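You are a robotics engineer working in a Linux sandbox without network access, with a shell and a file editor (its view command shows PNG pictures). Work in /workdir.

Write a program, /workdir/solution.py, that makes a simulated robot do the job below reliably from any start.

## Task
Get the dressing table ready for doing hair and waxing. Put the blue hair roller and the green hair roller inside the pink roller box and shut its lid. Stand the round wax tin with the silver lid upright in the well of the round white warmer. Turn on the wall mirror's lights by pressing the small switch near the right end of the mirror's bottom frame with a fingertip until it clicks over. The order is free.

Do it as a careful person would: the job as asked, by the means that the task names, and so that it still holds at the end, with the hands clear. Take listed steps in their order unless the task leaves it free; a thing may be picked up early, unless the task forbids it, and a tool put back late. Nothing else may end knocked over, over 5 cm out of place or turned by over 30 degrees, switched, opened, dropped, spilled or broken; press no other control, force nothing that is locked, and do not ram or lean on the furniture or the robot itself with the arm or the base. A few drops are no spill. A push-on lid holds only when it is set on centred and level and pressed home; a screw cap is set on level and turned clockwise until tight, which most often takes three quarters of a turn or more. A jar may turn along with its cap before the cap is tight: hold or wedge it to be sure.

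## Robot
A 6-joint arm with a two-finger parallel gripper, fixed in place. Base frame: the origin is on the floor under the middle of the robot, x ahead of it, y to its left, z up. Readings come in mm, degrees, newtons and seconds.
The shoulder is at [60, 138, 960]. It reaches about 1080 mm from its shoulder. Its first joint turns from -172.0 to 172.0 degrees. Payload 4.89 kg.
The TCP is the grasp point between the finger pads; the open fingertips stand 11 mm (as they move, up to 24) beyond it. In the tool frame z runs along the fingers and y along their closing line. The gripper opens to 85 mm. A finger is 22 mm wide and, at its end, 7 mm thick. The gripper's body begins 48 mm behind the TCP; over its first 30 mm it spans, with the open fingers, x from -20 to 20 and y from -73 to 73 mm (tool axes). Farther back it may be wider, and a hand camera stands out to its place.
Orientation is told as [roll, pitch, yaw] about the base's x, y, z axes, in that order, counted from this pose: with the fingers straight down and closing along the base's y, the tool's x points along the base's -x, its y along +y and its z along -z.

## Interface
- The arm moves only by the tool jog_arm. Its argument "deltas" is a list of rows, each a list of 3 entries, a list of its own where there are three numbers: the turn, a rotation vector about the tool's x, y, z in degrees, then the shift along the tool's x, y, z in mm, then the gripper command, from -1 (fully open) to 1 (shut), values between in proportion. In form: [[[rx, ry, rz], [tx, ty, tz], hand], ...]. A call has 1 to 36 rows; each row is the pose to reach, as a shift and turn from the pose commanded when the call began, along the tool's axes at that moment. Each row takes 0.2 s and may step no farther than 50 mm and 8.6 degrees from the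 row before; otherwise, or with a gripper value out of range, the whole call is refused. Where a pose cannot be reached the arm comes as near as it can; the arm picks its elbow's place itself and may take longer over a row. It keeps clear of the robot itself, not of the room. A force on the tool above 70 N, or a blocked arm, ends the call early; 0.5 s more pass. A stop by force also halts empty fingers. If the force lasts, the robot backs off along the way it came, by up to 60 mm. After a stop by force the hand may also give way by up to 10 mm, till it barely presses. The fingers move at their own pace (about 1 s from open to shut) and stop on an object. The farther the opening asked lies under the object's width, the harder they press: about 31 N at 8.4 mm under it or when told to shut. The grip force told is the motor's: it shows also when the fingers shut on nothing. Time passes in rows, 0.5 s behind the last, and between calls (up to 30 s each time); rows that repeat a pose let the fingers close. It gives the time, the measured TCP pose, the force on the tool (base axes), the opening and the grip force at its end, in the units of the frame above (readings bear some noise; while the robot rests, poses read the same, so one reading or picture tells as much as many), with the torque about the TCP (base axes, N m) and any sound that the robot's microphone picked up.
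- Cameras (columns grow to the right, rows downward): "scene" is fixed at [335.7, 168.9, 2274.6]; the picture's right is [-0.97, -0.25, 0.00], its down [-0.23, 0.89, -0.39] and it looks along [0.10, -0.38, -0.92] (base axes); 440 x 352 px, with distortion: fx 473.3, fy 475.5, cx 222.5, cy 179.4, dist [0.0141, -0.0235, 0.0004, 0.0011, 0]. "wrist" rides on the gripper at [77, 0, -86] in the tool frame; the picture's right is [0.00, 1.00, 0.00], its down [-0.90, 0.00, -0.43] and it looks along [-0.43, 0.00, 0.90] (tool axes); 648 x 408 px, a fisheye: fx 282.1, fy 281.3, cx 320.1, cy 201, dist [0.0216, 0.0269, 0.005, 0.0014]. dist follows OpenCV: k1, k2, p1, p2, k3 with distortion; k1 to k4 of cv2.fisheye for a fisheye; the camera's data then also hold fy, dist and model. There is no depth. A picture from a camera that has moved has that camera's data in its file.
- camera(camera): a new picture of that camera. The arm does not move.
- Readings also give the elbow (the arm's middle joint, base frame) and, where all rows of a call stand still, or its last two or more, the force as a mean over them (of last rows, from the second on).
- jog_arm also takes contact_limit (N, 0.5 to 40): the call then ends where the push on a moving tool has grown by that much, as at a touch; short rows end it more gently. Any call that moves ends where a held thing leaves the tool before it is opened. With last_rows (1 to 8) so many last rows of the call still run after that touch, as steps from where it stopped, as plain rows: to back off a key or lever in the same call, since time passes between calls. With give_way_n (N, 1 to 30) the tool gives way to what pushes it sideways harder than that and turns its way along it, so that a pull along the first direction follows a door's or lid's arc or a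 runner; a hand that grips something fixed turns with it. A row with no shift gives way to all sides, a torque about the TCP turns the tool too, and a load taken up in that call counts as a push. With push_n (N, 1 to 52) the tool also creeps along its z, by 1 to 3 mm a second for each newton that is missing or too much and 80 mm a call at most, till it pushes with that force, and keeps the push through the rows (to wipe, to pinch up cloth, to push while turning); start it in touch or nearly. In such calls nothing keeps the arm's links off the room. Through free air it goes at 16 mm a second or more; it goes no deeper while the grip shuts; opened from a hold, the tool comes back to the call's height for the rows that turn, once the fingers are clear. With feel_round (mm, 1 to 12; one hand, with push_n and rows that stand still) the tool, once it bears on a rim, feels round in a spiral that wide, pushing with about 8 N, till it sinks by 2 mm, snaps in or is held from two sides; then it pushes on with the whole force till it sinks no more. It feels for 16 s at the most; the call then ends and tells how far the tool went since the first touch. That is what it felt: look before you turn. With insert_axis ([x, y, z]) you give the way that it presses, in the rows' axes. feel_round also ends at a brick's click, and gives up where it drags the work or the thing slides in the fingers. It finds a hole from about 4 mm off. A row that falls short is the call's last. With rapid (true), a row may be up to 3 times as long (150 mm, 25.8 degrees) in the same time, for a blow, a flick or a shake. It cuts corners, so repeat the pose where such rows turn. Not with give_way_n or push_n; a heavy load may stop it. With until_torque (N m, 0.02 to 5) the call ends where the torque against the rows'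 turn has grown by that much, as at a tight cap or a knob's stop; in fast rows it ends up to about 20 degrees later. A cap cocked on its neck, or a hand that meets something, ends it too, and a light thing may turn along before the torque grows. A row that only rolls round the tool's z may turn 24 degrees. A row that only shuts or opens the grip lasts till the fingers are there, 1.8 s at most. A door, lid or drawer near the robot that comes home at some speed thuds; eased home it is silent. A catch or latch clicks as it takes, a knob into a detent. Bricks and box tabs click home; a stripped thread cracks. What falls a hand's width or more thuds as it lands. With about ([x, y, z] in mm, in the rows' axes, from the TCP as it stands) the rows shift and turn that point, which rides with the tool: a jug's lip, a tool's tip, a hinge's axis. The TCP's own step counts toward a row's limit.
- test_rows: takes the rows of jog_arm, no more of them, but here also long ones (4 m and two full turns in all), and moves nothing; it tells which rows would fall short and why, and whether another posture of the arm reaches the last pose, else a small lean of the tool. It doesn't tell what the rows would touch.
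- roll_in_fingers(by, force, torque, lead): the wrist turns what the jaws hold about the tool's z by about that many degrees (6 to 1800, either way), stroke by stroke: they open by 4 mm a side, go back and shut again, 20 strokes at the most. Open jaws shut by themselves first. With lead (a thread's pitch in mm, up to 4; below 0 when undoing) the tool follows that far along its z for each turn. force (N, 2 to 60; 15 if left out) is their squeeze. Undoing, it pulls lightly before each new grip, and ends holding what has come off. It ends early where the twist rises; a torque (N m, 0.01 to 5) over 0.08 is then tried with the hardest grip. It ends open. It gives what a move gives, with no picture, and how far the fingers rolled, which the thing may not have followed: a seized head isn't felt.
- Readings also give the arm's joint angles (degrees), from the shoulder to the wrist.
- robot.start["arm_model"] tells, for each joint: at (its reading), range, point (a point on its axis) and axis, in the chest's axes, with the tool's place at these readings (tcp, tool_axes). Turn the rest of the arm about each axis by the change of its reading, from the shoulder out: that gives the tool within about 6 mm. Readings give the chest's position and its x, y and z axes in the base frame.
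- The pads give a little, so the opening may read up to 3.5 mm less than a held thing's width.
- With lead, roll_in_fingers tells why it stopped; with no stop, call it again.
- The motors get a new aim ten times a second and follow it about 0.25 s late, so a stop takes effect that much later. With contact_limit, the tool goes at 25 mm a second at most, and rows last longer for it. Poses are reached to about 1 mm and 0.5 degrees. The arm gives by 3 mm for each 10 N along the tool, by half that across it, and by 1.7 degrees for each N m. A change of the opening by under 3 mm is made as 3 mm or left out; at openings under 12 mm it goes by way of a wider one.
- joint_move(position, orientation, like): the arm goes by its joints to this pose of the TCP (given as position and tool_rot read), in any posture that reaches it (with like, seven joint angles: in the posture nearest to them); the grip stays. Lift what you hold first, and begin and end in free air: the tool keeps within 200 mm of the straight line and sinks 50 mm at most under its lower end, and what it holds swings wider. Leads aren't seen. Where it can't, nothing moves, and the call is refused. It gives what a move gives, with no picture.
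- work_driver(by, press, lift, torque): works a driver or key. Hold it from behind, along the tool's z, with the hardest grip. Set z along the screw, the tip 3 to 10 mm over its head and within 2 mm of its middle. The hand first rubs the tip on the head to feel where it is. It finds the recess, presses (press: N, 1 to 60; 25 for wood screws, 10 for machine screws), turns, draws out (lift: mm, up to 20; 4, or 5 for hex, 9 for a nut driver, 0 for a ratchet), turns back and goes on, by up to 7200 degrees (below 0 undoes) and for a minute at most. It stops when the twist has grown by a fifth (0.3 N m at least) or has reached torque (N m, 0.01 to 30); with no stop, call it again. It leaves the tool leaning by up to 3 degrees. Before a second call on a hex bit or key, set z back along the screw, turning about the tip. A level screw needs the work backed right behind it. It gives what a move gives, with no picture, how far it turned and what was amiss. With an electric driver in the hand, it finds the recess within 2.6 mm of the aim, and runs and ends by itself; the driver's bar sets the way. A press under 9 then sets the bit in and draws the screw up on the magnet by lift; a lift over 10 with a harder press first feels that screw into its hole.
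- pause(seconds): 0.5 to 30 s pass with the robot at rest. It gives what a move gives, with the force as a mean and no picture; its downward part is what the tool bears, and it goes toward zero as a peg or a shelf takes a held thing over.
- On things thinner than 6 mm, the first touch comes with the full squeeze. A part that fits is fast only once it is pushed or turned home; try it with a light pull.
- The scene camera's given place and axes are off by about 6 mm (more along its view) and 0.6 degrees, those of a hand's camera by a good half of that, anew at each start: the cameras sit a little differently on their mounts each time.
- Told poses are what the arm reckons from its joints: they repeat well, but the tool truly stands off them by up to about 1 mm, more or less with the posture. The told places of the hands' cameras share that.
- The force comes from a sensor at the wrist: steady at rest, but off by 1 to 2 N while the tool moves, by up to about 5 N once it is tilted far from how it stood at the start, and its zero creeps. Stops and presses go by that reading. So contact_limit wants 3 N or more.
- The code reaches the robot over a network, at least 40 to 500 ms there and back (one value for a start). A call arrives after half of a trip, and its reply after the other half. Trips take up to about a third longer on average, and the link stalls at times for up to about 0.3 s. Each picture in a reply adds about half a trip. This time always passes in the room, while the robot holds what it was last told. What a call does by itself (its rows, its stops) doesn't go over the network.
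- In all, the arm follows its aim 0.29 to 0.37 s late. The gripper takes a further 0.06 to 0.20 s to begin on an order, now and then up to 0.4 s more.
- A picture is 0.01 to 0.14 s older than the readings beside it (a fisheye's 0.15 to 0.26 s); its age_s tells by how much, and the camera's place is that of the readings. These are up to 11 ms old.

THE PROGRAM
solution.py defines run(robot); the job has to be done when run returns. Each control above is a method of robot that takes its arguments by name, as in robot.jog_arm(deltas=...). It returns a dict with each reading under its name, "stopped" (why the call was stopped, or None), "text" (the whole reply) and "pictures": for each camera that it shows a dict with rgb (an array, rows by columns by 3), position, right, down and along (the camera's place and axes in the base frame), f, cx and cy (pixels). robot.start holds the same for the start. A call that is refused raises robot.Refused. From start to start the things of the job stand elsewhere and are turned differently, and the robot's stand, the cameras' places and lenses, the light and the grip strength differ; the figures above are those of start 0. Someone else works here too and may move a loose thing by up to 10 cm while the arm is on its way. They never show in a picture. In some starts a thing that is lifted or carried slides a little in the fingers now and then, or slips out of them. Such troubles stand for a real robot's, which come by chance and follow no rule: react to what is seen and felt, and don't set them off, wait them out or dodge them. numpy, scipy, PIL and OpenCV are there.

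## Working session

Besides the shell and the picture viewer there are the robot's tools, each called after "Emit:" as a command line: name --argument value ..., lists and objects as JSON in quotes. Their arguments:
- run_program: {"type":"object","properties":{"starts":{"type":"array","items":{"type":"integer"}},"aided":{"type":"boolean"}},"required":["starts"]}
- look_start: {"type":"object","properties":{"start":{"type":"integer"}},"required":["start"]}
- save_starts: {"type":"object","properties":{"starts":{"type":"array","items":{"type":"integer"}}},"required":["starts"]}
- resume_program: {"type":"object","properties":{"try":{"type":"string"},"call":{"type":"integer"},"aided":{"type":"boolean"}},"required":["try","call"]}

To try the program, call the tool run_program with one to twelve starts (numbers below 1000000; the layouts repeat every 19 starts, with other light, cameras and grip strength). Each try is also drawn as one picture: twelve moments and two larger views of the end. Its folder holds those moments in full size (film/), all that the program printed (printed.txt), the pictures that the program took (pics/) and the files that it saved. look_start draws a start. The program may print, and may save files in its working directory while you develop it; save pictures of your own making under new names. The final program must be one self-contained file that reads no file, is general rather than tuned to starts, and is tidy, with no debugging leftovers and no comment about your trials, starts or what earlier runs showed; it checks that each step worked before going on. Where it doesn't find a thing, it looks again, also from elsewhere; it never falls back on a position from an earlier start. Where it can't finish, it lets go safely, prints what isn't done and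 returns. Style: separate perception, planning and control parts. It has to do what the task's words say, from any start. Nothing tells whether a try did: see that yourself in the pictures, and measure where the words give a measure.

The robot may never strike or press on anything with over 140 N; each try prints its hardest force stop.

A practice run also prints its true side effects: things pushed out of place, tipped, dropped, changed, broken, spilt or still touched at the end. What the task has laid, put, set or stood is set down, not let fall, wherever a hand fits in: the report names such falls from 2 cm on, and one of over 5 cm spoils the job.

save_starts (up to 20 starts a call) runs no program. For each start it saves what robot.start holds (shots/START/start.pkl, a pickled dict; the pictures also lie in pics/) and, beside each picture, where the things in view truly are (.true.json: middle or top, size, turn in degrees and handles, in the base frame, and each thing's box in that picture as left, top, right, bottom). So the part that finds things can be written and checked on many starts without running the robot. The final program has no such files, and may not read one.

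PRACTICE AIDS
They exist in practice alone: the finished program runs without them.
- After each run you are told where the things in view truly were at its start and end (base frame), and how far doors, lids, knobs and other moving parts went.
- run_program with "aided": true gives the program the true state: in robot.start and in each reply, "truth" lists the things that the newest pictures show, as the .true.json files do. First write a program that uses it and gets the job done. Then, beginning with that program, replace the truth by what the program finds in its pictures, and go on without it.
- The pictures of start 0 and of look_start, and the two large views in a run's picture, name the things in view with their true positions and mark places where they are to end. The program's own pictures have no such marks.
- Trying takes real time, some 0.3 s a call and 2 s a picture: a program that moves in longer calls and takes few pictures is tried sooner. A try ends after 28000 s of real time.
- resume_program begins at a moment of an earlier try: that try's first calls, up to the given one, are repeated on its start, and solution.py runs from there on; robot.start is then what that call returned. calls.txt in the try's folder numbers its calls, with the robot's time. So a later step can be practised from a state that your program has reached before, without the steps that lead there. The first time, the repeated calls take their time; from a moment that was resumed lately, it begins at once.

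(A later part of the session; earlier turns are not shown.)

```bash
cd /workdir; cat src/00_head.py src/10_geom.py src/20_view.py
```

```text
"""Ready the dressing table: rollers into their box, lid shut, wax tin into the warmer, mirror lights on.

Parts: geometry, perception (pictures -> places), planning (places -> hand poses),
control (hand poses -> robot calls) and the job itself. Lengths are in mm and angles in degrees.
"""
from contextlib import suppress
from copy import copy
from dataclasses import dataclass, field, replace

import cv2
import numpy as np
from scipy import ndimage
from scipy.optimize import least_squares
from scipy.spatial.transform import Rotation

# ======================================================================================
# Geometry: the sizes of the things and of the hand
# ======================================================================================

TABLE_Z, TABLE_DEPTH, TABLE_WIDTH = 780.0, 520.0, 1020.0

ROLLER_RADIUS, ROLLER_LENGTH, ROLLER_CHAMFER = 16.0, 62.0, 3.4
TIN_RADIUS, TIN_HEIGHT, TIN_WEIGHT = 37.7, 75.0, 3.0
TIN_LID = 14.0  # the height of its knurled band
ROLLER_LOOKS, TIN_LOOKS = (1.4, 11.1, 0.0), (0.6, TIN_RADIUS - 0.6, TIN_LID)  # see Cylinder.edges
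WELL_RADIUS, WARMER_RADIUS = 49.6, 69.0
WARMER_TOP, WELL_FLOOR = TABLE_Z + 85.0, TABLE_Z + 35.0

# The box frame stands under the middle of the tray: u (first axis) towards the hinge, v to the left.
BOX_FRONT, BOX_BACK, BOX_SIDE, LEDGE_TOP = -97.0, 61.0, 97.0, TABLE_Z + 46.0
TRAY_DEPTH, TRAY_WIDTH, TRAY_WALL = 57.0, 90.0, 3.0  # inner half sizes
TRAY_FLOOR, TRAY_RIM = TABLE_Z + 49.0, TABLE_Z + 65.0
HINGE_U, HINGE_Z = 62.0, TABLE_Z + 66.0
LID_LENGTH, LID_HEIGHT, LID_TAB, LID_OPEN = 124.0, 52.0, 17.0, 100.0

MIRROR_BAND = 58.0  # the width of the mirror's frame

UP = np.array([0.0, 0.0, 1.0])
FINGERS_DOWN = np.diag([-1.0, 1.0, -1.0])
FULL_OPENING = 85.0
CAMERA_PLACE, CAMERA_TILT = np.array([76.8, 0.0, -85.8]), 25.47  # the hand camera in the tool frame


def turn(axis, degrees):
    return Rotation.from_euler(axis, degrees, degrees=True).as_matrix()


def unit(vector):
    return vector / (np.linalg.norm(vector, axis=-1, keepdims=True) + 1e-12)


@dataclass
class Pose:
    """A frame in the base frame: its origin and its axes as columns."""
    origin: np.ndarray
    axes: np.ndarray

    def to_base(self, points):
        return self.origin + np.asarray(points, float) @ self.axes.T

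    def to_local(self, points):
        return (np.asarray(points, float) - self.origin) @ self.axes

    @property
    def yaw(self):
        return np.degrees(np.arctan2(self.axes[1, 0], self.axes[0, 0]))


def level_frame(x, y, yaw):
    """A frame on the floor, so that its heights are those of the base frame."""
    return Pose(np.array([x, y, 0.0]), turn("z", yaw))


def circle(centre, radius, axis=UP, count=48):
    """Points on a circle and its tangents there."""
    first = unit(np.cross(axis, [0.0, 1.0, 0.0] if abs(axis[1]) < 0.9 else [1.0, 0.0, 0.0]))
    second = np.cross(axis, first)
    angle = np.linspace(0, 2 * np.pi, count, endpoint=False)[:, None]
    outward = np.cos(angle) * first + np.sin(angle) * second
    return centre + radius * outward, np.cross(axis, outward)


def segment(start, end, count):
    """Points on a straight line and its tangents there."""
    start, end = np.asarray(start, float), np.asarray(end, float)
    return np.linspace(start, end, count), np.tile(unit(end - start), (count, 1))


def joined(*curves):
    return tuple(np.vstack(part) for part in zip(*curves))


def lattice(*axes):
    """All combinations of the values along each axis, one to a row."""
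    return np.stack(np.meshgrid(*axes, indexing="ij"), axis=-1).reshape(-1, len(axes)).astype(float)


def lid_frame(box, angle):
    """The lid's frame at the hinge. Shut, its axes are the box's: it spans -LID_LENGTH to 0 in u."""
    return Pose(box.to_base([HINGE_U, 0.0, HINGE_Z]), box.axes @ turn("y", angle))


def over_box(box, point):
    u, v, _ = box.to_local(point)
    return bool(BOX_FRONT < u < BOX_BACK and abs(v) < BOX_SIDE)


def floor_under(box, point):
    """The height of the table, the box's ledge or its tray, whichever lies under a point."""
    return TABLE_Z if not over_box(box, point) else LEDGE_TOP if box.to_local(point)[0] < -TRAY_DEPTH else TRAY_FLOOR


@dataclass
class Cylinder:
    centre: np.ndarray
    axis: np.ndarray
    radius: float
    length: float

    @property
    def upright(self):
        return abs(self.axis[2]) > 0.94

    @property
    def top(self):
        return self.centre + self.axis * np.sign(self.axis[2]) * self.length / 2

    @property
    def lid(self):
        """The middle of the end that the axis points to."""
        return self.centre + self.axis * self.length / 2

    def rims(self, inset=0.0, narrowing=0.0):
        ends = (self.centre + side * self.axis * (self.length / 2 - inset) for side in (-1, 1))
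        return np.vstack([circle(end, self.radius - narrowing, self.axis, 32)[0] for end in ends])

    def skin(self):
        ring = circle(self.centre, self.radius, self.axis, 24)[0]
        return np.vstack([ring + along * self.axis for along in np.linspace(-0.5, 0.5, 8) * self.length])

    def distance(self, points):
        offset = points - self.centre
        along = offset @ self.axis
        across = np.sqrt(np.maximum((offset ** 2).sum(axis=-1) - along ** 2, 0))
        return outside(np.stack([across - self.radius, np.abs(along) - self.length / 2], axis=-1))

    def nudged(self, shift, spin=np.eye(3)):
        return replace(self, centre=self.centre + shift, axis=spin @ self.axis)

    def edges(self, eye, bevel, mouth, lid):
        """Its edges as seen from an eye: bevelled ends, a ring (mouth) on the near end, the seam of a lid if it has one."""
        sight, half = eye - self.centre, self.axis * self.length / 2
        aside = sight - self.axis * (sight @ self.axis)
        outward, tangents = circle(np.zeros(3), 1.0, self.axis, 36)
        grazing = min(self.radius / np.linalg.norm(aside), 1.0)
        flanks = [self.centre + (self.radius - 0.4) * Rotation.from_rotvec(angle * self.axis).apply(unit(aside))
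                  for angle in np.arccos(grazing) * np.array([-1, 1])]
        curves = [segment(flank - 0.8 * half, flank + 0.8 * half, 9) for flank in flanks]
        facing = outward @ unit(aside) - grazing
        for end in (-half, half):
            slant = unit(sight - end) @ unit(end)
            shown = facing < 0 if slant > 0 else facing > 0.2
            curves.append((self.centre + end - bevel * unit(end) + (self.radius - bevel) * outward[shown], tangents[shown]))
            if slant > 0.25:
                curves.append(circle(self.centre + end, mouth, self.axis, 36))
        if lid:
            curves.append((self.centre + half - lid * self.axis + self.radius * outward[facing > 0.2], tangents[facing > 0.2]))
        return joined(*curves)

    def knurls(self, eye):
        """Points round the side of its lid that faces an eye, and the run of the ribs there."""
        ring = circle(self.centre + self.axis * (self.length - TIN_LID) / 2, self.radius, self.axis, 90)[0]
        near = ring[np.argsort(np.linalg.norm(ring - eye, axis=1))[:30]]
        return np.vstack([near - 3 * self.axis, near + 3 * self.axis]), np.tile(self.axis, (60, 1))

    def carried(self, old, new):
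        """Where it is after riding along from one frame to another."""
        return replace(self, centre=new.to_base(old.to_local(self.centre)), axis=new.axes @ old.axes.T @ self.axis)


@dataclass
class Block:
    frame: Pose
    low: tuple
    high: tuple

    def distance(self, points):
        local = self.frame.to_local(points)
        return outside(np.maximum(np.array(self.low) - local, local - np.array(self.high)))


def outside(excess):
    """Signed distance from how far a point exceeds a shape's limits in each direction."""
    return np.linalg.norm(np.maximum(excess, 0), axis=-1) + np.minimum(excess.max(axis=-1), 0)


def tray_rim(box):
    """Points along the top of the tray's walls."""
    corners = np.array([(1, 1), (1, -1), (-1, -1), (-1, 1), (1, 1)]) * [TRAY_DEPTH + 1, TRAY_WIDTH + 1]
    return box.to_base(np.vstack([np.linspace([*a, TRAY_RIM], [*b, TRAY_RIM], 30) for a, b in zip(corners, corners[1:])]))


def standing(x, y, floor, radius, height):
    return Cylinder(np.array([x, y, floor + height / 2]), UP, radius, height)


def direction(heading, tilt):
    """The way that leans from straight up by a tilt, towards a heading."""
    return turn("z", heading) @ turn("y", tilt) @ UP


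@dataclass
class Table:
    """The table top in a frame square with it: u towards the wall, v to the left."""
    frame: Pose
    front: float
    left: float

    @property
    def spans(self):
        return (self.front, self.front + TABLE_DEPTH), (self.left - TABLE_WIDTH, self.left)

    def holds(self, point):
        return all(low < place < high for place, (low, high) in zip(self.frame.to_local(point), self.spans))


def tip_reach(opening):
    """How far the fingertips stand beyond the TCP; each finger swings on a 57.5 mm link."""
    return np.sqrt(57.5 ** 2 - (opening / 2 - 5.5) ** 2) - 33.0


def hand_blocks(opening):
    """The gripper as blocks in the tool frame: (low corner, high corner)."""
    half, tip = opening / 2, tip_reach(opening)
    knuckle = max(half + 31, 60)
    side = [((-11, half, tip - 20), (11, half + 9, tip)),
            ((-11, half, tip - 38), (11, half + 15, tip - 20)),
            ((-20, half, tip - 58), (20, half + 31, tip - 38)),
            ((-20, 0, -95), (20, knuckle, tip - 58))]
    mirrored = [((lo[0], -hi[1], lo[2]), (hi[0], -lo[1], hi[2])) for lo, hi in side]
    return np.array(side + mirrored + [((-38, -40, -142), (38, 40, -66))], float)


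# ======================================================================================
# Perception: pictures
# ======================================================================================

# Balanced colours: hue, hue half width, range of saturation, range of value.
COLOURS = {"pink": (342, 14, (0.38, 0.74), (0.38, 3.0)),
           "rose": (332, 26, (0.27, 0.80), (0.45, 3.0)),
           "mauve": (312, 32, (0.13, 0.40), (0.30, 1.2)),
           "blue": (220, 20, (0.50, 2.0), (0.07, 3.0)),
           "green": (125, 32, (0.42, 2.0), (0.05, 3.0)),
           "purple": (264, 18, (0.45, 2.0), (0.07, 3.0))}
COLOUR_FRINGE = 1.1  # pixels by which blur shrinks a patch of colour


def within(value, low, high):
    """1 inside a range and 0 outside, with soft ends."""
    return np.clip((value / low - 1) * 4 + 0.5, 0, 1) * np.clip((1 - value / high) * 6 + 0.5, 0, 1)


class View:
    """One picture with its camera model. Hand pictures come with the opening and know what the gripper hides."""

    def __init__(self, picture, opening=None, mount=(0, 0, 0, 0, 0, 0)):
        self.focal = np.array([picture["f"], picture["fy"]], float)
        self.centre = np.array([picture["cx"], picture["cy"]], float)
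        self.dist = np.array(picture["dist"], float)
        self.fisheye = picture["model"] == "fisheye"
        axes = np.array([picture["right"], picture["down"], picture["along"]], float).T
        self.told = Pose(np.array(picture["position"], float), Rotation.from_matrix(axes).as_matrix())
        self.tool, self.opening = None, opening
        self.mounted(np.array(mount, float))
        if opening is not None:
            tool_axes = self.told.axes @ turn("z", -90) @ turn("y", CAMERA_TILT)
            self.tool = Pose(self.told.origin - tool_axes @ CAMERA_PLACE, tool_axes)
        raw = np.asarray(picture["rgb"], np.float32)[..., :3]
        self.size = np.array(raw.shape[1::-1])
        self.in_frame = self._frame_mask()
        self.clear = self.in_frame & ~self._hand_mask(raw)
        self.rgb = self._balanced(cv2.GaussianBlur(raw, (0, 0), 0.7))
        self.grey = self.rgb.mean(axis=2)

    def mounted(self, mount):
        """Correct the told camera pose by a shift and a rotation vector in the camera's own axes."""
        self.camera = Pose(self.told.to_base(mount[:3]),
                           self.told.axes @ Rotation.from_rotvec(mount[3:], degrees=True).as_matrix())
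        return self

    def brightened(self, with_hand=False):
        """The same view with the dark tones spread out, and with nothing masked if the hand is to be seen."""
        view = copy(self)
        view.clear, view.rgb = self.in_frame if with_hand else self.clear, np.sqrt(self.rgb)
        return view

    def project(self, points):
        q = self.camera.to_local(points)
        k = self.dist
        if self.fisheye:
            across = np.hypot(q[..., 0], q[..., 1]) + 1e-9
            angle = np.minimum(np.arctan2(across, q[..., 2]), 1.6)
            a2 = angle ** 2
            bent = angle * (1 + a2 * (k[0] + a2 * (k[1] + a2 * (k[2] + a2 * k[3]))))
            flat = q[..., :2] * (bent / across)[..., None]
        else:
            depth = np.maximum(q[..., 2], 1.0)
            x, y = np.clip(q[..., 0] / depth, -1.5, 1.5), np.clip(q[..., 1] / depth, -1.5, 1.5)
            r2 = x * x + y * y
            gain = 1 + r2 * (k[0] + r2 * (k[1] + r2 * k[4]))
            flat = np.stack([x * gain + 2 * k[2] * x * y + k[3] * (r2 + 2 * x * x),
                             y * gain + 2 * k[3] * x * y + k[2] * (r2 + 2 * y * y)], axis=-1)
        return flat * self.focal + self.centre

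    def rays(self, pixels):
        flat = ((np.asarray(pixels, float) - self.centre) / self.focal).reshape(-1, 1, 2)
        undistort = cv2.fisheye.undistortPoints if self.fisheye else cv2.undistortPoints
        flat = undistort(flat, np.eye(3), self.dist).reshape(-1, 2)
        return unit(np.c_[flat, np.ones(len(flat))] @ self.camera.axes.T)

    def on_level(self, pixels, height):
        """Where the rays through these pixels meet a level plane."""
        rays, eye = self.rays(pixels), self.camera.origin
        return eye + rays * ((height - eye[2]) / np.minimum(rays[:, 2], -1e-3))[:, None]

    def normals(self, points, tangents):
        """Picture directions across a curve, to the right of its run as the camera sees it."""
        run = unit(self.project(points + 0.1 * tangents) - self.project(points - 0.1 * tangents))
        return np.stack([-run[..., 1], run[..., 0]], axis=-1)

    @staticmethod
    def sample(image, pixels):
        """Bilinear values of an image at any array of pixels; zero outside."""
        flat = np.asarray(pixels, np.float32).reshape(-1, 2)
        padded = np.pad(flat, ((0, 512 - len(flat) % 512), (0, 0))).reshape(-1, 512, 2)
        values = cv2.remap(image.astype(np.float32, copy=False), padded, None, cv2.INTER_LINEAR)
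        return values.reshape(-1, *image.shape[2:])[:len(flat)].reshape(pixels.shape[:-1] + image.shape[2:])

    def sees(self, pixels):
        return self.sample(self.clear, pixels) > 0.99

    def colour(self, name):
        """How well each pixel matches a named colour, from 0 to 1."""
        hue, hue_width, saturation, value = COLOURS[name]
        h, s, v = np.moveaxis(cv2.cvtColor(self.rgb, cv2.COLOR_RGB2HSV), 2, 0)
        hue_off = np.abs((h - hue + 180) % 360 - 180)
        return (np.clip((hue_width - hue_off) / 6 + 0.5, 0, 1) * within(s, *saturation) * within(v, *value)
                * self.clear).astype(np.float32)

    def rectified(self, image, frame, first, second, third):
        """An image resampled on a plane of a frame (one coordinate a number, two arrays), and what is seen of it."""
        axes = [np.atleast_1d(axis) for axis in (first, second, third)]
        shape = [len(axis) for axis in axes if len(axis) > 1]
        pixels = self.project(frame.to_base(lattice(*axes))).reshape(*shape, 2)
        return self.sample(image, pixels), self.sees(pixels)

    def _frame_mask(self):
        x, y = np.meshgrid(np.arange(self.size[0]), np.arange(self.size[1]))
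        spread = np.hypot((x - self.centre[0]) / self.focal[0], (y - self.centre[1]) / self.focal[1])
        return spread < 1.15 if self.fisheye else np.ones(x.shape, bool)

    def _hand_mask(self, raw):
        """Pixels of the gripper: its fingers' ends, and what is dark near the rest of its modelled outline."""
        near, ends = (np.zeros(raw.shape[:2], np.uint8) for _ in range(2))
        if self.tool is None:
            return near > 0
        for low, high in hand_blocks(self.opening):
            grid = lattice(*np.linspace(low, high, 4).T)
            hull = cv2.convexHull(self.project(self.tool.to_base(grid)).astype(np.int32))
            for image in (near, ends) if low[2] > -35 else (near,):
                cv2.fillConvexPoly(image, hull, 1)
        smooth = cv2.GaussianBlur(raw, (0, 0), 1.0)
        black = (smooth.max(axis=2) < 45) & (np.ptp(smooth, axis=2) < 12)
        dark = black.astype(np.uint8) & cv2.dilate(near, np.ones((17, 17), np.uint8))
        dark = cv2.morphologyEx(dark, cv2.MORPH_OPEN, np.ones((3, 3), np.uint8)) | ends
        labels = cv2.connectedComponents(dark)[1]
        body = np.isin(labels, np.setdiff1d(labels[-3], [0])).astype(np.uint8) | ends
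        body = cv2.morphologyEx(body, cv2.MORPH_CLOSE, np.ones((11, 11), np.uint8))
        return cv2.dilate(body, np.ones((7, 7), np.uint8)) > 0

    def _balanced(self, raw):
        """Colours relative to the pale surfaces that fill most of every picture."""
        pixels = raw[self.clear][::7]
        bright = pixels[pixels.sum(axis=1) > np.percentile(pixels.sum(axis=1), 50)]
        return raw / np.median(bright, axis=0).astype(np.float32)


def contrast(view, pixels, way):
    return np.linalg.norm(view.sample(view.rgb, pixels + way) - view.sample(view.rgb, pixels - way), axis=-1)


def edge_contrast(view, points, tangents):
    """The mean contrast across a projected outline; the leading axes of the points may hold many outlines."""
    pixels = view.project(points)
    return (np.minimum(contrast(view, pixels, 1.5 * view.normals(points, tangents)), 0.26) * view.sees(pixels)).mean(axis=-1)


def clean_contrast(view, points, tangents):
    """The same over about 2 mm to each side, counting only edges that run with the outline, not print or clutter."""
    pixels, distance = view.project(points), np.linalg.norm(points - view.camera.origin, axis=-1, keepdims=True)
    across = np.maximum(1.8 * view.focal / distance, 1.5) * view.normals(points, tangents)
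    excess = contrast(view, pixels, across) - 2 * contrast(view, pixels, across[..., ::-1] * [-1, 1])
    return (np.clip(excess, 0, 0.1) * view.sees(pixels)).mean(axis=-1)


def edge_targets(view, points, tangents, reach):
    """Search across a projected curve for its edge: pixels, normals and weights (0 where none is seen)."""
    pixels, normals = view.project(points), view.normals(points, tangents)
    steps = np.arange(-reach - 1, reach + 1.01, 0.5)
    across = pixels[:, None] + steps[:, None] * normals[:, None]
    profile = view.sample(view.rgb, across)
    slope = np.linalg.norm(profile[:, 2:] - profile[:, :-2], axis=2) / np.sqrt(3)
    steps = steps[1:-1]
    peak = (slope[:, 1:-1] >= slope[:, :-2]) & (slope[:, 1:-1] >= slope[:, 2:])
    merit = peak * np.sqrt(slope[:, 1:-1]) * np.exp(-0.5 * (steps[1:-1] / (0.7 * reach)) ** 2)
    best, row = merit.argmax(axis=1) + 1, np.arange(len(points))
    before, top, after = (slope[row, best + i] for i in (-1, 0, 1))
    offset = steps[best] + 0.25 * (after - before) / np.maximum(2 * top - before - after, 1e-6)
    weight = np.clip((top - 0.008) / 0.04, 0, 1) * (merit.max(axis=1) > 0) * view.sees(across).all(axis=1)
    return pixels + np.clip(offset, -reach, reach)[:, None] * normals, normals, weight


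def fit_edges(model, guess, spread, reaches=(6, 4, 2.5, 2.5)):
    """Fit a model's outline to edges. model(numbers) gives (view, points, tangents) for each view.

    Gives the numbers and, for each view, the share of the outline in sight that lies on an edge.
    """
    guess, spread = np.array(guess, float), np.array(spread, float)
    numbers = guess

    def misses(trial):
        return [((view.project(points) - pixels) * normals).sum(axis=1)
                for (view, points, _), (pixels, normals, _) in zip(model(trial), targets)]

    def residuals(trial):
        edge = np.concatenate([miss * weight for miss, (_, _, weight) in zip(misses(trial), targets)])
        return np.r_[np.sign(edge) * np.sqrt(np.log1p((edge / scale) ** 2)), (trial - guess) / spread]

    for reach in reaches:
        scale = 0.25 * reach
        targets = [edge_targets(*part, reach) for part in model(numbers)]
        numbers = least_squares(residuals, numbers, x_scale=spread, max_nfev=12).x
    support = [((np.abs(miss) < 1.2) & (weight > 0.15)).sum() / max(view.sees(pixels).sum(), 0.3 * len(miss))
               for miss, (pixels, _, weight), (view, _, _) in zip(misses(numbers), targets, model(numbers))]
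    return numbers, np.array(support)


def snapped(view, thing, looks, axes, slides, swings, play):
    """Move a cylinder onto its edges in a picture; looks is its bevel and mouth (see Cylinder.edges).

    Slides along three axes and swings about the second are tried. The best are polished, with the given play
    along and about the three axes. Gives the cylinder and the share of its edges that were found.
    """
    eye = view.camera.origin

    def spin(angles):
        return Rotation.from_rotvec(axes @ angles, degrees=True).as_matrix()

    def polished(slide, swing):
        rough = thing.nudged(axes @ slide, spin([0, swing, 0]))
        points, tangents = rough.edges(eye, *looks)

        def model(numbers):
            turned = spin(numbers[3:])
            return [(view, rough.centre + axes @ numbers[:3] + (points - rough.centre) @ turned.T, tangents @ turned.T)]

        numbers, support = fit_edges(model, np.zeros(6), np.maximum(play, 0.01), (3, 2))
        merit = edge_contrast(*model(numbers)[0]) * support[0] * nearness(slide + numbers[:3], swing)
        return merit, rough.nudged(axes @ numbers[:3], spin(numbers[3:])), support[0]

    def nearness(slide, swing):
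        return 1 - 0.008 * np.hypot(np.linalg.norm(slide, axis=-1), swing / 2)

    starts = []
    for swing in swings:
        points, tangents = thing.nudged(0, spin([0, swing, 0])).edges(eye, *looks)
        merit = edge_contrast(view, points + (slides @ axes.T)[:, None], tangents) * nearness(slides, swing)
        starts.append((merit.max(), slides[merit.argmax()], swing))
    starts.sort(key=lambda start: -start[0])
    return max((polished(*start[1:]) for start in starts[:4]), key=lambda fit: fit[0])[1:]


def snapped_in_hand(view, expected, looks, reach, swing):
    """A cylinder between the pads, where it can only have slid or swung, and the share of its edges found.

    It is taken to be about where it is expected unless another pose fits clearly better.
    """
    view, axes, play = view.brightened(with_hand=True), view.tool.axes, [1.5, 1.0, 1.5, 0, 2.0, 0]
    steps = np.arange(-reach, reach + 0.1, 1.5)
    near, support = snapped(view, expected, looks, axes, lattice(*[np.arange(-3, 3.1, 0.75)] * 3), (-3, 0, 3), play)
    if support > 0.8:
        return near, support
    aside = (near.centre - expected.centre) @ axes[:, 1]
    far, far_support = snapped(view, expected, looks, axes, lattice(steps, aside + np.array([-0.8, 0, 0.8]), steps + 9),
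                               np.arange(-swing, swing + 1, 3), play)
    return (far, far_support) if far_support > support + 0.06 else (near, support)


def pad_outline():
    """The edges of the fully open finger pads that the hand camera sees, in the tool frame."""
    half, tip, near, far = 42.9, 10.8, 10.95, -10.7
    curves = []
    for side in (-1, 1):
        curves += [segment([near, side * (half + 2.5), tip], [near, side * (half + 6), tip], 4),
                   segment([near, side * (half + 3), tip - 37.1], [near, side * (half + 6), tip - 37.1], 4),
                   segment([-6, side * half, tip], [7, side * half, tip], 6),
                   segment([far, side * (half + 0.25), tip - 33], [far, side * (half + 0.25), tip - 5], 10)]
        curves += [segment([near, side * (half + out), tip - 34], [near, side * (half + out), tip - 2], 10)
                   for out in (1.5, 7.1)]
    return joined(*curves)


def find_mount(view):
    """How the hand camera really sits (see View.mounted), from where it sees the open fingers; None if unsure."""
    view = view.brightened(with_hand=True).mounted(np.zeros(6))
    points, tangents = pad_outline()
    points, tangents = view.tool.to_base(points), tangents @ view.tool.axes.T
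    shifts = lattice(np.arange(-9, 9.1, 0.75), np.arange(-9, 9.1, 0.75), np.arange(-10.5, 10.6, 1.5))
    contrast = edge_contrast(view, points - (shifts @ view.told.axes.T)[:, None], tangents)
    mount, support = fit_edges(lambda trial: [(view.mounted(trial), points, tangents)],
                               [*shifts[contrast.argmax()], 0, 0, 0], [3, 3, 3, 0.3, 0.3, 0.3], (3, 2.5, 2))
    return mount if support[0] > 0.7 else None
```

```bash
cd /workdir; cat src/30_find.py
```

```text
# ======================================================================================
# Perception: the things
# ======================================================================================

def spot_box(views):
    """The open box's frame, roughly, from its pink ledge with the mauve lid behind; None if unseen."""
    across = np.linspace(-85, 85, 7)
    around = np.vstack([lattice([-128], across, [TABLE_Z]), lattice([-95, -70], [-122, 122], [LEDGE_TOP - 15])])
    marks = [("pink", 1.0, lattice([-89, -78, -68], across, [LEDGE_TOP])),
             ("pink", -0.5, lattice([-38, -15], across, [TRAY_FLOOR])),
             ("pink", -0.5, around),
             ("mauve", 0.6, lattice([105], across * 0.9, HINGE_Z + np.array([35, 85]))),
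             ("mauve", -0.3, lattice([105], [-130, 130], HINGE_Z + np.array([35, 60, 85])))]
    maps = [{name: cv2.GaussianBlur(view.colour(name), (0, 0), 1.0) for name in ("pink", "mauve")} for view in views]

    def scores(poses):
        spin = np.exp(1j * np.radians(poses[:, 2:3]))
        total = np.zeros(len(poses))
        for name, weight, points in marks:
            flat = (points[:, 0] + 1j * points[:, 1]) * spin + poses[:, :1] + 1j * poses[:, 1:2]
            placed = np.stack([flat.real, flat.imag, np.broadcast_to(points[:, 2], flat.shape)], axis=-1)
            pixels = [view.project(placed) for view in views]
            found = sum(View.sample(colours[name], px).sum(axis=1) for colours, px in zip(maps, pixels))
            seen = sum(view.sees(px).sum(axis=1) for view, px in zip(views, pixels))
            total += weight * found / np.maximum(seen, 0.7 * len(points))
        return total

    ledge = np.vstack([view.on_level(np.argwhere(colours["pink"] > 0.6)[:, ::-1], LEDGE_TOP)
                       for view, colours in zip(views, maps) if (colours["pink"] > 0.6).any()] or [np.zeros((0, 3))])
    ledge = np.unique(np.round(ledge[np.hypot(*ledge[:, :2].T) < 1250, :2] / 14) * 14, axis=0)
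    if not len(ledge):
        return None
    poses = np.vstack([np.c_[ledge + 78 * turn("z", yaw)[:2, 0], np.full(len(ledge), yaw)] for yaw in range(-180, 180, 8)])
    # The box opens towards the robot; its image in the mirror opens the other way.
    poses = poses[np.cos(np.radians(poses[:, 2]) - np.arctan2(poses[:, 1], poses[:, 0])) > 0.1]
    best = poses[scores(poses).argmax()]
    for step in (4.0, 2.0, 1.0):
        poses = best + lattice(*[np.arange(-3, 4)] * 3) * [step, step, step / 2]
        merit = scores(poses)
        best = poses[merit.argmax()]
    return level_frame(*best) if merit.max() > 0.8 else None


def fit_box(view, rough):
    """The box's frame, exactly, from the edges of its ledge and tray as seen from above the ledge."""
    rim_u, rim_v, ledge_z = TRAY_DEPTH + TRAY_WALL + 1, TRAY_WIDTH + TRAY_WALL, LEDGE_TOP - 3
    points, tangents = joined(
        segment([BOX_FRONT, -85, ledge_z], [BOX_FRONT, 85, ledge_z], 30),
        segment([-rim_u, -85, TRAY_RIM], [-rim_u, 85, TRAY_RIM], 20),
        *[segment([BOX_FRONT + 8, side * BOX_SIDE, ledge_z], [-68, side * BOX_SIDE, ledge_z], 14) for side in (-1, 1)],
        *[segment([-50, side * rim_v, TRAY_RIM], [50, side * rim_v, TRAY_RIM], 8) for side in (-1, 1)])

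    def model(numbers):
        box = level_frame(*numbers)
        return [(view, box.to_base(points), tangents @ box.axes.T)]

    numbers, support = fit_edges(model, [*rough.origin[:2], rough.yaw], [8, 8, 3], (10, 6, 3, 2.5))
    return level_frame(*numbers) if support[0] > 0.5 else None


def find_table(view, box):
    """The table, from the first long, plain borders in front of the box and to its left."""
    def first_border(image, seen, places):
        fall = (image[:-3] - image[3:]) / (image[:-3] + image[3:] + 0.05)
        both = seen[:-3] & seen[3:]
        strength = np.array([np.percentile(row[ok], 65) if ok.sum() > 25 else 0.0 for row, ok in zip(fall, both)])
        strong = np.flatnonzero(strength > max(0.08, 0.6 * strength.max()))
        if not len(strong):
            return None
        return places[strong[0] + strength[strong[0]:strong[0] + 5].argmax() + 1]

    u, v = np.arange(BOX_FRONT - 60, -600, -2.0), np.arange(-250, BOX_SIDE, 3.0)
    front = first_border(*view.rectified(view.grey, box, u, v, TABLE_Z), u)
    if front is None:
        return None
    u, v = np.linspace(front + 10, BOX_FRONT - 30, 60), np.arange(BOX_SIDE - 10, 500, 2.0)
    left = first_border(*(part.T for part in view.rectified(view.grey, box, u, v, TABLE_Z)), v)
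    return None if left is None else Table(box, front, left)


def ring_peaks(view, frame, height, radii, u_span, v_span, step=2.0):
    """Middles of level rings with these radii at this height, best first: (place, score up to 1)."""
    margin = int(max(radii) / step) + 2
    u, v = (np.arange(low - margin * step, high + margin * step, step) for low, high in (u_span, v_span))
    total, count = (np.zeros((len(u) - 2 * margin, len(v) - 2 * margin), np.float32) for _ in range(2))
    image, seen = view.rectified(view.rgb, frame, u, v, height)
    seen = cv2.erode(seen.astype(np.float32), np.ones((3, 3)))
    along_u, along_v = np.gradient(image / (image.mean(axis=2, keepdims=True) + 0.3) * 2 + np.log(image + 0.3), axis=(0, 1))
    angles = np.linspace(0, np.pi, 20, endpoint=False)
    for c, s in zip(np.cos(angles), np.sin(angles)):
        across = np.linalg.norm(c * along_u + s * along_v, axis=2)
        along = np.linalg.norm(c * along_v - s * along_u, axis=2)
        edge = np.clip((across - 1.5 * along) / (0.025 * step), 0, 1) * seen
        for reach in np.r_[radii, np.negative(radii)] / step:
            i, j = margin + round(reach * c), margin + round(reach * s)
            window = np.s_[i:i + total.shape[0], j:j + total.shape[1]]
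            total += edge[window]
            count += seen[window]
    score = cv2.GaussianBlur(total / np.maximum(count, 1.7 * len(angles) * len(radii)), (0, 0), 0.6)
    peaks = np.argwhere(score == ndimage.maximum_filter(score, int(30 / step)))
    peaks = peaks[np.argsort(-score[tuple(peaks.T)])[:12]]
    return [(frame.to_base([u[margin + i], v[margin + j], height]), score[i, j]) for i, j in peaks]


def warmer_rim(centre):
    return joined(circle(centre, WELL_RADIUS), circle(centre, WARMER_RADIUS))


def find_warmer(view, table):
    """The middle of the warmer's rim: a pale ring round a darker middle; None if unseen."""
    for centre, score in ring_peaks(view, table.frame, WARMER_TOP, (WELL_RADIUS, WARMER_RADIUS), *table.spans):
        ring, well = (np.median(view.sample(view.grey, view.project(circle(centre, radius)[0])))
                      for radius in ((WELL_RADIUS + WARMER_RADIUS) / 2, 15))
        if score > 0.45 and ring > 0.7 and well < 0.9 * ring and np.linalg.norm(centre - view.camera.origin) < 520:
            return fit_warmer(view, centre)
    return None


def fit_warmer(view, rough, hidden=None):
    """The middle of the rim, exactly; None if it is not there. A cylinder in front of it may be given."""
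    rim, tangents = warmer_rim(np.zeros(3))
    if hidden is not None:
        sight = np.linspace(view.camera.origin, rough + rim, 40)
        free = hidden.distance(sight).min(axis=0) > 3
        rim, tangents = rim[free], tangents[free]
    shifts = lattice(np.arange(-9, 9.1, 1.5), np.arange(-9, 9.1, 1.5), [0])
    start = rough + shifts[edge_contrast(view, rough + shifts[:, None] + rim, tangents).argmax()]
    place, support = fit_edges(lambda p: [(view, [*p, WARMER_TOP] + rim, tangents)], start[:2], [3, 3], (4, 2.5))
    return np.r_[place, WARMER_TOP] if support[0] > 0.55 else None


def is_plain_metal(view, top, axis=UP):
    """Whether the lid-sized disc at this place is smooth and nearly colourless."""
    grid = lattice(*[np.linspace(-1, 1, 15)] * 2)
    grid = grid[np.linalg.norm(grid, axis=1) <= 1]
    pixels = view.project(top + grid @ circle(np.zeros(3), 0.8 * TIN_RADIUS, axis, 4)[0][:2])
    seen = view.sees(pixels)
    if seen.mean() < 0.6:
        return False
    face, (x, y) = view.sample(view.rgb, pixels)[seen], grid[seen].T
    grey, trend = face.mean(axis=1), np.c_[np.ones(len(x)), x, y, x * x, x * y, y * y]
    roughness = np.std(grey - trend @ np.linalg.lstsq(trend, grey, rcond=None)[0]) / (grey.mean() + 0.1)
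    return roughness < 0.04 and np.percentile(np.ptp(face, axis=1) / (face.max(axis=1) + 0.1), 90) < 0.4


def find_tin(view, frame, floor, spans, allowed):
    """The tin standing on a floor of about this height, told by its lid as seen from near above; None if unseen."""
    for rough, score in ring_peaks(view, frame, floor + TIN_HEIGHT, (TIN_RADIUS,), *spans, 1.5):
        sight = view.camera.origin - rough
        if score < 0.55 or np.linalg.norm(sight) > 480 or unit(sight)[2] < 0.68 or not allowed(rough):
            continue
        top, support = fit_edges(lambda p: [(view, *circle(p, TIN_RADIUS, count=60))], rough, [3, 3, 3], (4, 3, 2))
        if support[0] > 0.6 and is_plain_metal(view, top):
            return standing(*top[:2], top[2] - TIN_HEIGHT, TIN_RADIUS, TIN_HEIGHT)
    return None


def busy_spots(view, table):
    """Places on the table with a tin-sized patch of fine detail, busiest first."""
    u, v = (np.arange(*span, 2.0) for span in table.spans)
    image, seen = view.rectified(view.grey, table.frame, u, v, TABLE_Z + 1.6 * TIN_RADIUS)
    detail = np.minimum(np.hypot(*np.gradient(image)), 0.04) * ndimage.binary_erosion(seen)
    score = ndimage.gaussian_filter(detail, 11) - ndimage.gaussian_filter(detail, 30)
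    peaks = np.argwhere((score == ndimage.maximum_filter(score, 21)) & (score > 0.002))
    return [table.frame.to_base([u[i], v[j], TABLE_Z + TIN_RADIUS]) for i, j in peaks[np.argsort(-score[tuple(peaks.T)])]]


def shows_lid(view, tin):
    """Whether a tin's lid is at the end where it is supposed: plain on top, and from the side darker than the label."""
    slant = unit(view.camera.origin - tin.lid) @ tin.axis
    band = tin.knurls(view.camera.origin)[0]
    lid, label = (np.median(view.sample(view.rgb, view.project(band - back * tin.axis)).max(axis=1))
                  for back in (0, TIN_HEIGHT - TIN_LID - 3))
    return (slant < 0.4 or is_plain_metal(view, tin.lid, tin.axis)) and (slant > 0.7 or lid < label)


def find_toppled_tin(view, guesses, reach):
    """The tin, lying or leaning, within a reach of one of these guesses (middle, tilt); None if unseen.

    Its axis points to the lid, which is told by its seam and its ribs.
    """
    bright, eye, starts = view.brightened(), view.camera.origin, []
    slides, in_place = lattice(*[np.arange(-reach, reach + 1, 3.0)] * 2, [0]), np.zeros((1, 3))

    def likeness(tin, shifts):
        outline, ribs = (clean_contrast(bright, points + shifts[:, None], tangents)
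                         for points, tangents in (tin.edges(eye, *TIN_LOOKS), tin.knurls(eye)))
        return outline * np.sqrt(ribs)

    for middle, tilt in guesses:
        for heading in range(0, 360, 10):
            tin = Cylinder(middle, direction(heading, tilt), TIN_RADIUS, TIN_HEIGHT)
            merit = likeness(tin, slides)
            tin = tin.nudged(slides[merit.argmax()])
            if shows_lid(view, tin):
                starts.append((merit.max(), tin, 3.0 * (tilt < 90)))
    fits = [snapped(bright, rough, TIN_LOOKS, turn("x", 90), in_place, (-3, 3), [2, 0.5 + free, 2, 2 * free, 3, 2 * free])
            for _, rough, free in sorted(starts, key=lambda start: -start[0])[:10]]
    merits = [likeness(tin, in_place)[0] * support for tin, support in fits]
    if merits: LAST.append((max(merits), *fits[np.argmax(merits)]))
    return fits[np.argmax(merits)][0] if max(merits, default=0) > 0.005 else None


LAST = []
def find_held_tin(view, expected):
    """The tin between the pads, where it can only have slid or swung; None if it is not seen there."""
    tin, support = snapped_in_hand(view, expected, TIN_LOOKS, 15, 15)
    return tin if support > 0.4 else None
```

```bash
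cd /workdir; cat src/32_rollers.py src/34_mirror.py src/36_scene.py src/50_control.py
```

```text
ROLLERS_TO_STOW, ROLLERS_IN_BOX = ("blue", "green"), ("rose", "purple")
LEVEL_SLIDES = lattice(np.arange(-9, 9.1, 1.5), [0], np.arange(-9, 9.1, 1.5))


@dataclass
class Patch:
    """A patch of colour in a picture, told by how far it extends in each of many directions."""
    view: View
    pixels: np.ndarray
    directions: np.ndarray
    extents: np.ndarray

    def place(self, height):
        return self.view.on_level([self.pixels.mean(axis=0)], height)[0]

    def misses(self, roller):
        outline = np.vstack([roller.rims(inset=ROLLER_CHAMFER), roller.rims(narrowing=ROLLER_CHAMFER)])
        return (self.view.project(outline) @ self.directions.T).max(axis=0) - self.extents - COLOUR_FRINGE

    def fitted(self, shape, guesses, spread):
        """The roller, of those that shape(numbers) gives, whose outline matches the patch best."""
        def residuals(numbers, guess):
            return np.r_[self.misses(shape(numbers)), (numbers - guess) / spread]

        fits = [least_squares(residuals, guess, args=(np.array(guess),), loss="soft_l1", x_scale=spread, max_nfev=12)
                for guess in guesses]
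        return shape(min(fits, key=lambda fit: fit.cost).x)

    def overlap(self, roller):
        """How well the patch and a roller's flank cover each other, from 0 to 1."""
        view, skin = self.view, roller.skin()
        painted, outline = (np.zeros(view.clear.shape, np.uint8) for _ in range(2))
        painted[self.pixels[:, 1], self.pixels[:, 0]] = 1
        cv2.fillConvexPoly(outline, cv2.convexHull(view.project(skin).round().astype(np.int32)), 1)
        covered = outline[self.pixels[:, 1], self.pixels[:, 0]].mean()
        cv2.fillConvexPoly(painted, cv2.convexHull(self.pixels.astype(np.int32)), 1)
        return covered * (painted & outline & view.clear).sum() / max((outline & view.clear).sum(), 1)


def find_patches(view, colour, share):
    """The largest patches of a colour of whose outline at least this share is not cut off by the hand or the border."""
    mask = (view.colour(colour) > 0.5).astype(np.uint8)
    _, labels, stats, _ = cv2.connectedComponentsWithStats(cv2.dilate(mask, np.ones((3, 3), np.uint8)))
    inner = cv2.erode(view.clear.astype(np.uint8), np.ones((5, 5), np.uint8), borderValue=0) > 0
    directions = circle(np.zeros(3), 1.0, count=32)[0][:, :2]
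    patches = []
    for label in 1 + np.argsort(-stats[1:, cv2.CC_STAT_AREA])[:4]:
        if stats[label, cv2.CC_STAT_AREA] < 80:
            break
        pixels = np.argwhere(mask & (labels == label))[:, ::-1]
        along = pixels @ directions.T
        cut = ~inner[pixels[:, 1], pixels[:, 0]]
        extents = along.max(axis=0)
        free = along[cut].max(axis=0, initial=-np.inf) < extents - 1.0
        if free.mean() >= share:
            patches.append(Patch(view, pixels, directions[free], extents[free]))
    return patches


def roller_at(centre, heading=0.0, tilt=0.0):
    return Cylinder(np.array(centre, float), direction(heading, tilt), ROLLER_RADIUS, ROLLER_LENGTH)


def resting_rollers(view, patch, box, floor, tilt):
    """The rollers of about this tilt, resting on a floor, that fit a patch: each with a merit up to 1."""
    sine, cosine = np.sin(np.radians(tilt)), np.cos(np.radians(tilt))
    place = patch.place(floor + ROLLER_LENGTH / 2 * cosine + (ROLLER_RADIUS - ROLLER_CHAMFER * cosine) * sine)
    if floor_under(box, place) != floor:
        return
    leaning = 0 < tilt < 90
    for headings in ((0, 90), (180, 270)) if leaning else ((0, 60, 120) if tilt else (0,),):
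        rough = patch.fitted(lambda n: roller_at([*n[:2], place[2]], n[2], tilt),
                             [[*place[:2], heading] for heading in headings], [100, 100, 500])
        if patch.overlap(rough) > 0.4:
            roller, support = snapped(view, rough, ROLLER_LOOKS, turn("x", 90), LEVEL_SLIDES, (-8, -4, 0, 4, 8) if tilt else (0,),
                                      [1.5, 0.8 * sine, 1.5, 4 * leaning, 2 * sine, 4 * leaning])
            to_rim = roller.distance(tray_rim(box)).min()
            likelihood = 0.0 if to_rim < -5 else 1.0 if not leaning else 0.9 if to_rim < 5 else 0.7
            yield roller, support * np.sqrt(patch.overlap(roller)) * likelihood


def find_roller(view, colour, table, box, share):
    """The roller of this colour, standing, lying or leaning on the table or the box; None if unseen."""
    patches = [patch for patch in find_patches(view, colour, share) if table.holds(patch.place(TABLE_Z + ROLLER_LENGTH / 2))]
    floors = (TABLE_Z, LEDGE_TOP, TRAY_FLOOR) if colour in ROLLERS_TO_STOW else (TRAY_FLOOR,)
    tilts = ((0,), (90,), (35, 55, 70)) if colour in ROLLERS_TO_STOW else ((0,),)
    bright, best = view.brightened(), (None, 0.45)
    for group in tilts:
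        fits = [fit for patch in patches for floor in floors for tilt in group for fit in resting_rollers(bright, patch, box, floor, tilt)]
        best = max([best, *fits], key=lambda fit: fit[1])
        if best[1] > 0.7:
            break
    return best[0]


def find_held_roller(view, colour, expected):
    """The roller between the pads; None if it is not seen there."""
    for patch in find_patches(view, colour, 0.2)[:1]:
        roller, support = snapped_in_hand(view, expected, ROLLER_LOOKS, 15, 45)
        if support > 0.5 and patch.overlap(roller) > 0.5:
            return roller
    return None


def find_mirror(views, table):
    """The mirror's frame, at the lower right corner of its face, from two views at different heights.

    Its bottom edge shows as a thin shadow under a plain, pale band. None if there is no such edge.
    """
    places = lattice(table.front + TABLE_DEPTH + np.arange(-150, 100, 2.0), TABLE_Z + np.arange(120, 650, 1.0))
    slopes, merits = np.arange(-1.5, 1.0, 0.002), []
    for view in views:
        u, v, z = table.frame.to_local(view.camera.origin)
        image, seen = view.rectified(view.grey, table.frame, u + 400, v + np.arange(-200, 201, 8.0), z + 400 * slopes)
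        profile = np.ma.median(np.ma.array(image, mask=~seen), axis=0).filled(0.0)
        wall, shadow, *band = (np.interp((places[:, 1] + rise - z) / (places[:, 0] - u), slopes, profile)
                               for rise in (-25, -2.5, 3.5, 12, 21, 30, 39, 48))
        merits.append((np.minimum(band[0] - shadow, 2 * (wall - shadow)) - 2 * np.std(band, axis=0)) / (band[0] + 0.3))
    best = (np.min(merits, axis=0) + np.mean(merits, axis=0)).argmax()
    if np.min(merits, axis=0)[best] < 0.04:
        return None
    middle = table.frame.to_local(views[0].camera.origin)[1]

    def placed(numbers):
        return Pose(table.frame.to_base([numbers[0], middle, numbers[1]]), table.frame.axes @ turn("z", numbers[2]))

    def model(numbers):
        edge = segment(*placed(numbers).to_base([[0, -250, 0], [0, 250, 0]]), 60)
        return [(view, *edge) for view in views]

    mirror = placed(fit_edges(model, [*places[best], 0.0], [5, 5, 1], (3, 2))[0])
    v = np.arange(0, -800, -2.0)
    image, seen = views[0].rectified(views[0].grey, mirror, 0, v, np.array([-2.5, 3.5]))
    step = ndimage.median_filter((image[:, 1] - image[:, 0]) / (image.sum(axis=1) + 0.1), 11)
    ended = np.flatnonzero((step < 0.4 * np.median(step[:60])) & seen.all(axis=1))
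    return Pose(mirror.to_base([0, v[ended[0]], 0]), mirror.axes) if len(ended) else None


def find_switch(view, mirror):
    """The switch's foot: the one dark spot on the bottom band near its right end; None if unseen."""
    v, z = np.arange(0, 300, 1.0), np.arange(4, MIRROR_BAND - 4, 1.0)
    image, seen = view.rectified(view.grey, mirror, -3, v, z)
    plain = np.ma.median(np.ma.array(image, mask=~seen), axis=0).filled(1.0)
    shade = np.where(seen, image / plain, 1.0).astype(np.float32)
    spot = cv2.GaussianBlur(np.abs(ndimage.median_filter(shade, (61, 1)) - shade), (0, 0), 3.0)
    spot[:25], spot[:, :8], spot[:, -8:] = 0, 0, 0
    i, j = np.unravel_index(spot.argmax(), spot.shape)
    labels = ndimage.label(spot > 0.5 * spot[i, j])[0]
    middle = ndimage.center_of_mass(spot, labels, labels[i, j])
    clear_cut = spot[i, j] > max(0.03, 1.8 * spot[np.abs(v - v[i]) > 30].max())
    return mirror.to_base([0, v[0] + middle[0], z[0] + middle[1]]) if clear_cut else None


def glare(view, mirror):
    """The brightness of the brightest bulb-sized spot on the frame's right side, relative to the bottom band."""
    side, seen = view.rectified(view.grey, mirror, -30, np.arange(-20, 50, 2.0), np.arange(MIRROR_BAND, 300, 2.0))
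    band, band_seen = view.rectified(view.grey, mirror, 0, np.arange(80, 250, 4.0), np.arange(10, MIRROR_BAND - 10, 4.0))
    return ndimage.minimum_filter(side * seen, 12, mode="constant").max() / np.median(band[band_seen] if band_seen.any() else 1)


@dataclass
class Scene:
    """What is known of the table. The loose things are cylinders, named "tin" or by their colour."""
    table: Table
    box: Pose
    lid_angle: float = LID_OPEN
    warmer: np.ndarray = None
    things: dict = field(default_factory=dict)

    def find(self, view, name, thorough=True):
        """Look for a loose thing and note it; None if this view does not show it.

        Unless the look is thorough, it passes over a roller that is partly hidden and a tin that has fallen awkwardly.
        """
        if name == "tin":
            thing = self._standing_tin(view) or (self._fallen_tin(view) if thorough else None)
        else:
            thing = find_roller(view, name, self.table, self.box, 0.7 if thorough else 0.95)
        if thing is not None:
            self.things[name] = thing
        return thing

    def refresh(self, view, but=None):
        """Note the loose things that this view shows plainly."""
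        rollers = ROLLERS_TO_STOW + ROLLERS_IN_BOX if self.lid_angle > 0 else ()
        for name in ("tin", *rollers):
            if name != but:
                self.find(view, name, thorough=False)

    def box_has_moved(self, view):
        rough = spot_box([view])
        return rough is not None and np.linalg.norm(rough.origin - self.box.origin) > 25

    def refit_box(self, view):
        """See exactly where the box stands and note it; None if this view does not show that."""
        box = None if self.box_has_moved(view) else fit_box(view, self.box)
        if box is None:
            rough = spot_box([view])
            box = None if rough is None else fit_box(view, rough)
        self.box = box or self.box
        return box

    def _on_bare_table(self, point):
        near_warmer = self.warmer is not None and np.linalg.norm((point - self.warmer)[:2]) < WARMER_RADIUS + 30
        return self.table.holds(point) and not over_box(self.box, point) and not near_warmer

    def _tin_at_warmer(self, view, floor, reach):
        if self.warmer is None:
            return None
        return find_tin(view, level_frame(*self.warmer[:2], 0.0), floor, [(-reach, reach)] * 2, lambda top: True)

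    def _standing_tin(self, view):
        return (self._tin_at_warmer(view, WELL_FLOOR, 14)
                or find_tin(view, self.table.frame, TABLE_Z, self.table.spans, self._on_bare_table))

    def _fallen_tin(self, view):
        """The tin on the warmer's rim, leaning in its well or lying on the table."""
        def in_sight(point):
            return np.linalg.norm((point - view.camera.origin)[:2]) < 260 and view.sees(view.project(point))

        lying = [(spot, 90) for spot in busy_spots(view, self.table) if self._on_bare_table(spot) and in_sight(spot)]
        leaning = [(np.r_[self.warmer[:2], WELL_FLOOR + TIN_HEIGHT / 2 + 0.38 * tilt], tilt)
                   for tilt in (30, 42, 55, 70, 85) if self.warmer is not None and in_sight(self.warmer)]
        return (self._tin_at_warmer(view, WARMER_TOP, WARMER_RADIUS) or find_toppled_tin(view, leaning, 15)
                or find_toppled_tin(view, lying[:5], 33))

    def is_stowed(self, roller):
        """Whether a roller lies or stands in the tray, out of the way of the lid."""
        points = self.box.to_local(roller.rims(narrowing=3.0))
        return bool((np.abs(points[:, :2]) < [TRAY_DEPTH + 2, TRAY_WIDTH + 2]).all() and lid_gap(points).min() > 3
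                    and points[:, 2].min() < TRAY_FLOOR + 8)

    def is_seated(self, tin):
        return bool(tin.upright and np.linalg.norm((tin.lid - self.warmer)[:2]) < WELL_RADIUS - TIN_RADIUS + 2
                    and abs(tin.lid[2] - WELL_FLOOR - TIN_HEIGHT) < 8)


def lid_gap(points):
    """How far points of the box frame stay inside the room that the closing lid leaves them."""
    rise = np.maximum(points[..., 2] - HINGE_Z, 0)
    return np.minimum(LID_LENGTH - np.hypot(HINGE_U - points[..., 0], rise), LID_HEIGHT + 4 - rise)


def lid_cover(view, box, angle):
    """How much of the lid's colour shows where its top would be at this angle."""
    top = lattice(np.linspace(-LID_LENGTH + 15, -15, 8), np.linspace(-75, 75, 12), [LID_HEIGHT])
    pixels = view.project(lid_frame(box, angle).to_base(top))
    return view.sample(view.colour("mauve"), pixels).sum() / max(view.sees(pixels).sum(), 1)


# ======================================================================================
# Control
# ======================================================================================

ROW_TIME, MOST_ROWS = 0.2, 36
FAST, CARRYING, SLOW, CREEPING = 220.0, 140.0, 25.0, 8.0  # speeds


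class Arm:
    """Turns hand poses into robot calls and keeps the latest readings."""

    def __init__(self, robot):
        self.robot, self.asked, self.mounts = robot, FULL_OPENING, []
        self._note(robot.start)

    def _note(self, reading):
        axes = Rotation.from_euler("xyz", reading["tool_rot"], degrees=True).as_matrix() @ FINGERS_DOWN
        self.tool = Pose(np.array(reading["position"], float), axes)
        self.hand, self.width = Hand.of(self.tool), reading["grip_width"]
        self.force = np.array(reading.get("mean force") or reading["ft_force"], float)
        self.clicked = "heard:" in reading["text"] and "click" in reading["text"].split("heard:")[1]

    def _follow(self, hands, touch=None):
        """Pass through these poses, one to a row. True if a touch ended the motion."""
        limit = {} if touch is None else {"contact_limit": touch}
        grip = float(np.clip(1 - 2 * self.asked / FULL_OPENING, -1, 1))
        for first in range(0, len(hands), MOST_ROWS):
            rows = [[Rotation.from_matrix(self.tool.axes.T @ hand.tool.axes).as_rotvec(degrees=True).tolist(),
                     self.tool.to_local(hand.position).tolist(), grip] for hand in hands[first:first + MOST_ROWS]]
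            try:
                reading = self.robot.jog_arm(deltas=rows, **limit)
            except self.robot.Refused as refusal:
                raise Setback(f"a motion was refused: {refusal}") from refusal
            self._note(reading)
            if reading["stopped"] and limit and "as was asked" in reading["stopped"]:
                return True
            if reading["stopped"]:
                raise Setback(reading["stopped"])
        if np.linalg.norm(self.tool.origin - hands[-1].position) > 8:
            raise Setback("the arm fell short of its goal")
        return False

    def _path(self, legs):
        hands = [self.hand]
        for goal, speed in legs:
            hands += hands[-1].towards(goal, speed * ROW_TIME)
        return hands[1:]

    def move(self, *goals, speed=FAST, opening=None):
        """Go through these poses in free air and come to rest."""
        self.asked = self.asked if opening is None else opening
        self._follow(self._path([(goal, speed) for goal in goals]) + [goals[-1]] * 2)

    def feel(self, *goals, speed=SLOW, touch=4.0):
        """Go through these poses until something is touched; tells whether it was."""
        return self._follow(self._path([(goal, speed) for goal in goals]), touch)

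    def land(self, goal, beyond, touch=4.0):
        """Go straight to a pose, creeping at last and up to some way beyond it.

        Gives how far short of the pose the touch came, or None if there was none.
        """
        way = goal.position - self.hand.position
        ahead = unit(way)
        legs = [(goal.moved(-ahead * min(7.0, np.linalg.norm(way))), SLOW), (goal.moved(ahead * beyond), CREEPING)]
        return (goal.position - self.hand.position) @ ahead if self._follow(self._path(legs), touch) else None

    def set_opening(self, opening):
        self.asked = opening
        self._follow([self.hand] * 3)

    def holds(self, width):
        return self.asked < width - 4 and abs(self.width - width + 1) < 4.5

    def view_of(self, picture):
        """A hand picture as a view. The first few with open fingers tell how the camera really sits."""
        if self.width > FULL_OPENING - 1 and len(self.mounts) < 3:
            mount = find_mount(View(picture, self.width))
            self.mounts += [] if mount is None else [mount]
        return View(picture, self.width, np.median(self.mounts or [np.zeros(6)], axis=0))

    def look(self):
        return self.view_of(self.robot.camera(camera="wrist")["pictures"]["wrist"])

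    def look_from_above(self):
        return View(self.robot.camera(camera="scene")["pictures"]["scene"])
```

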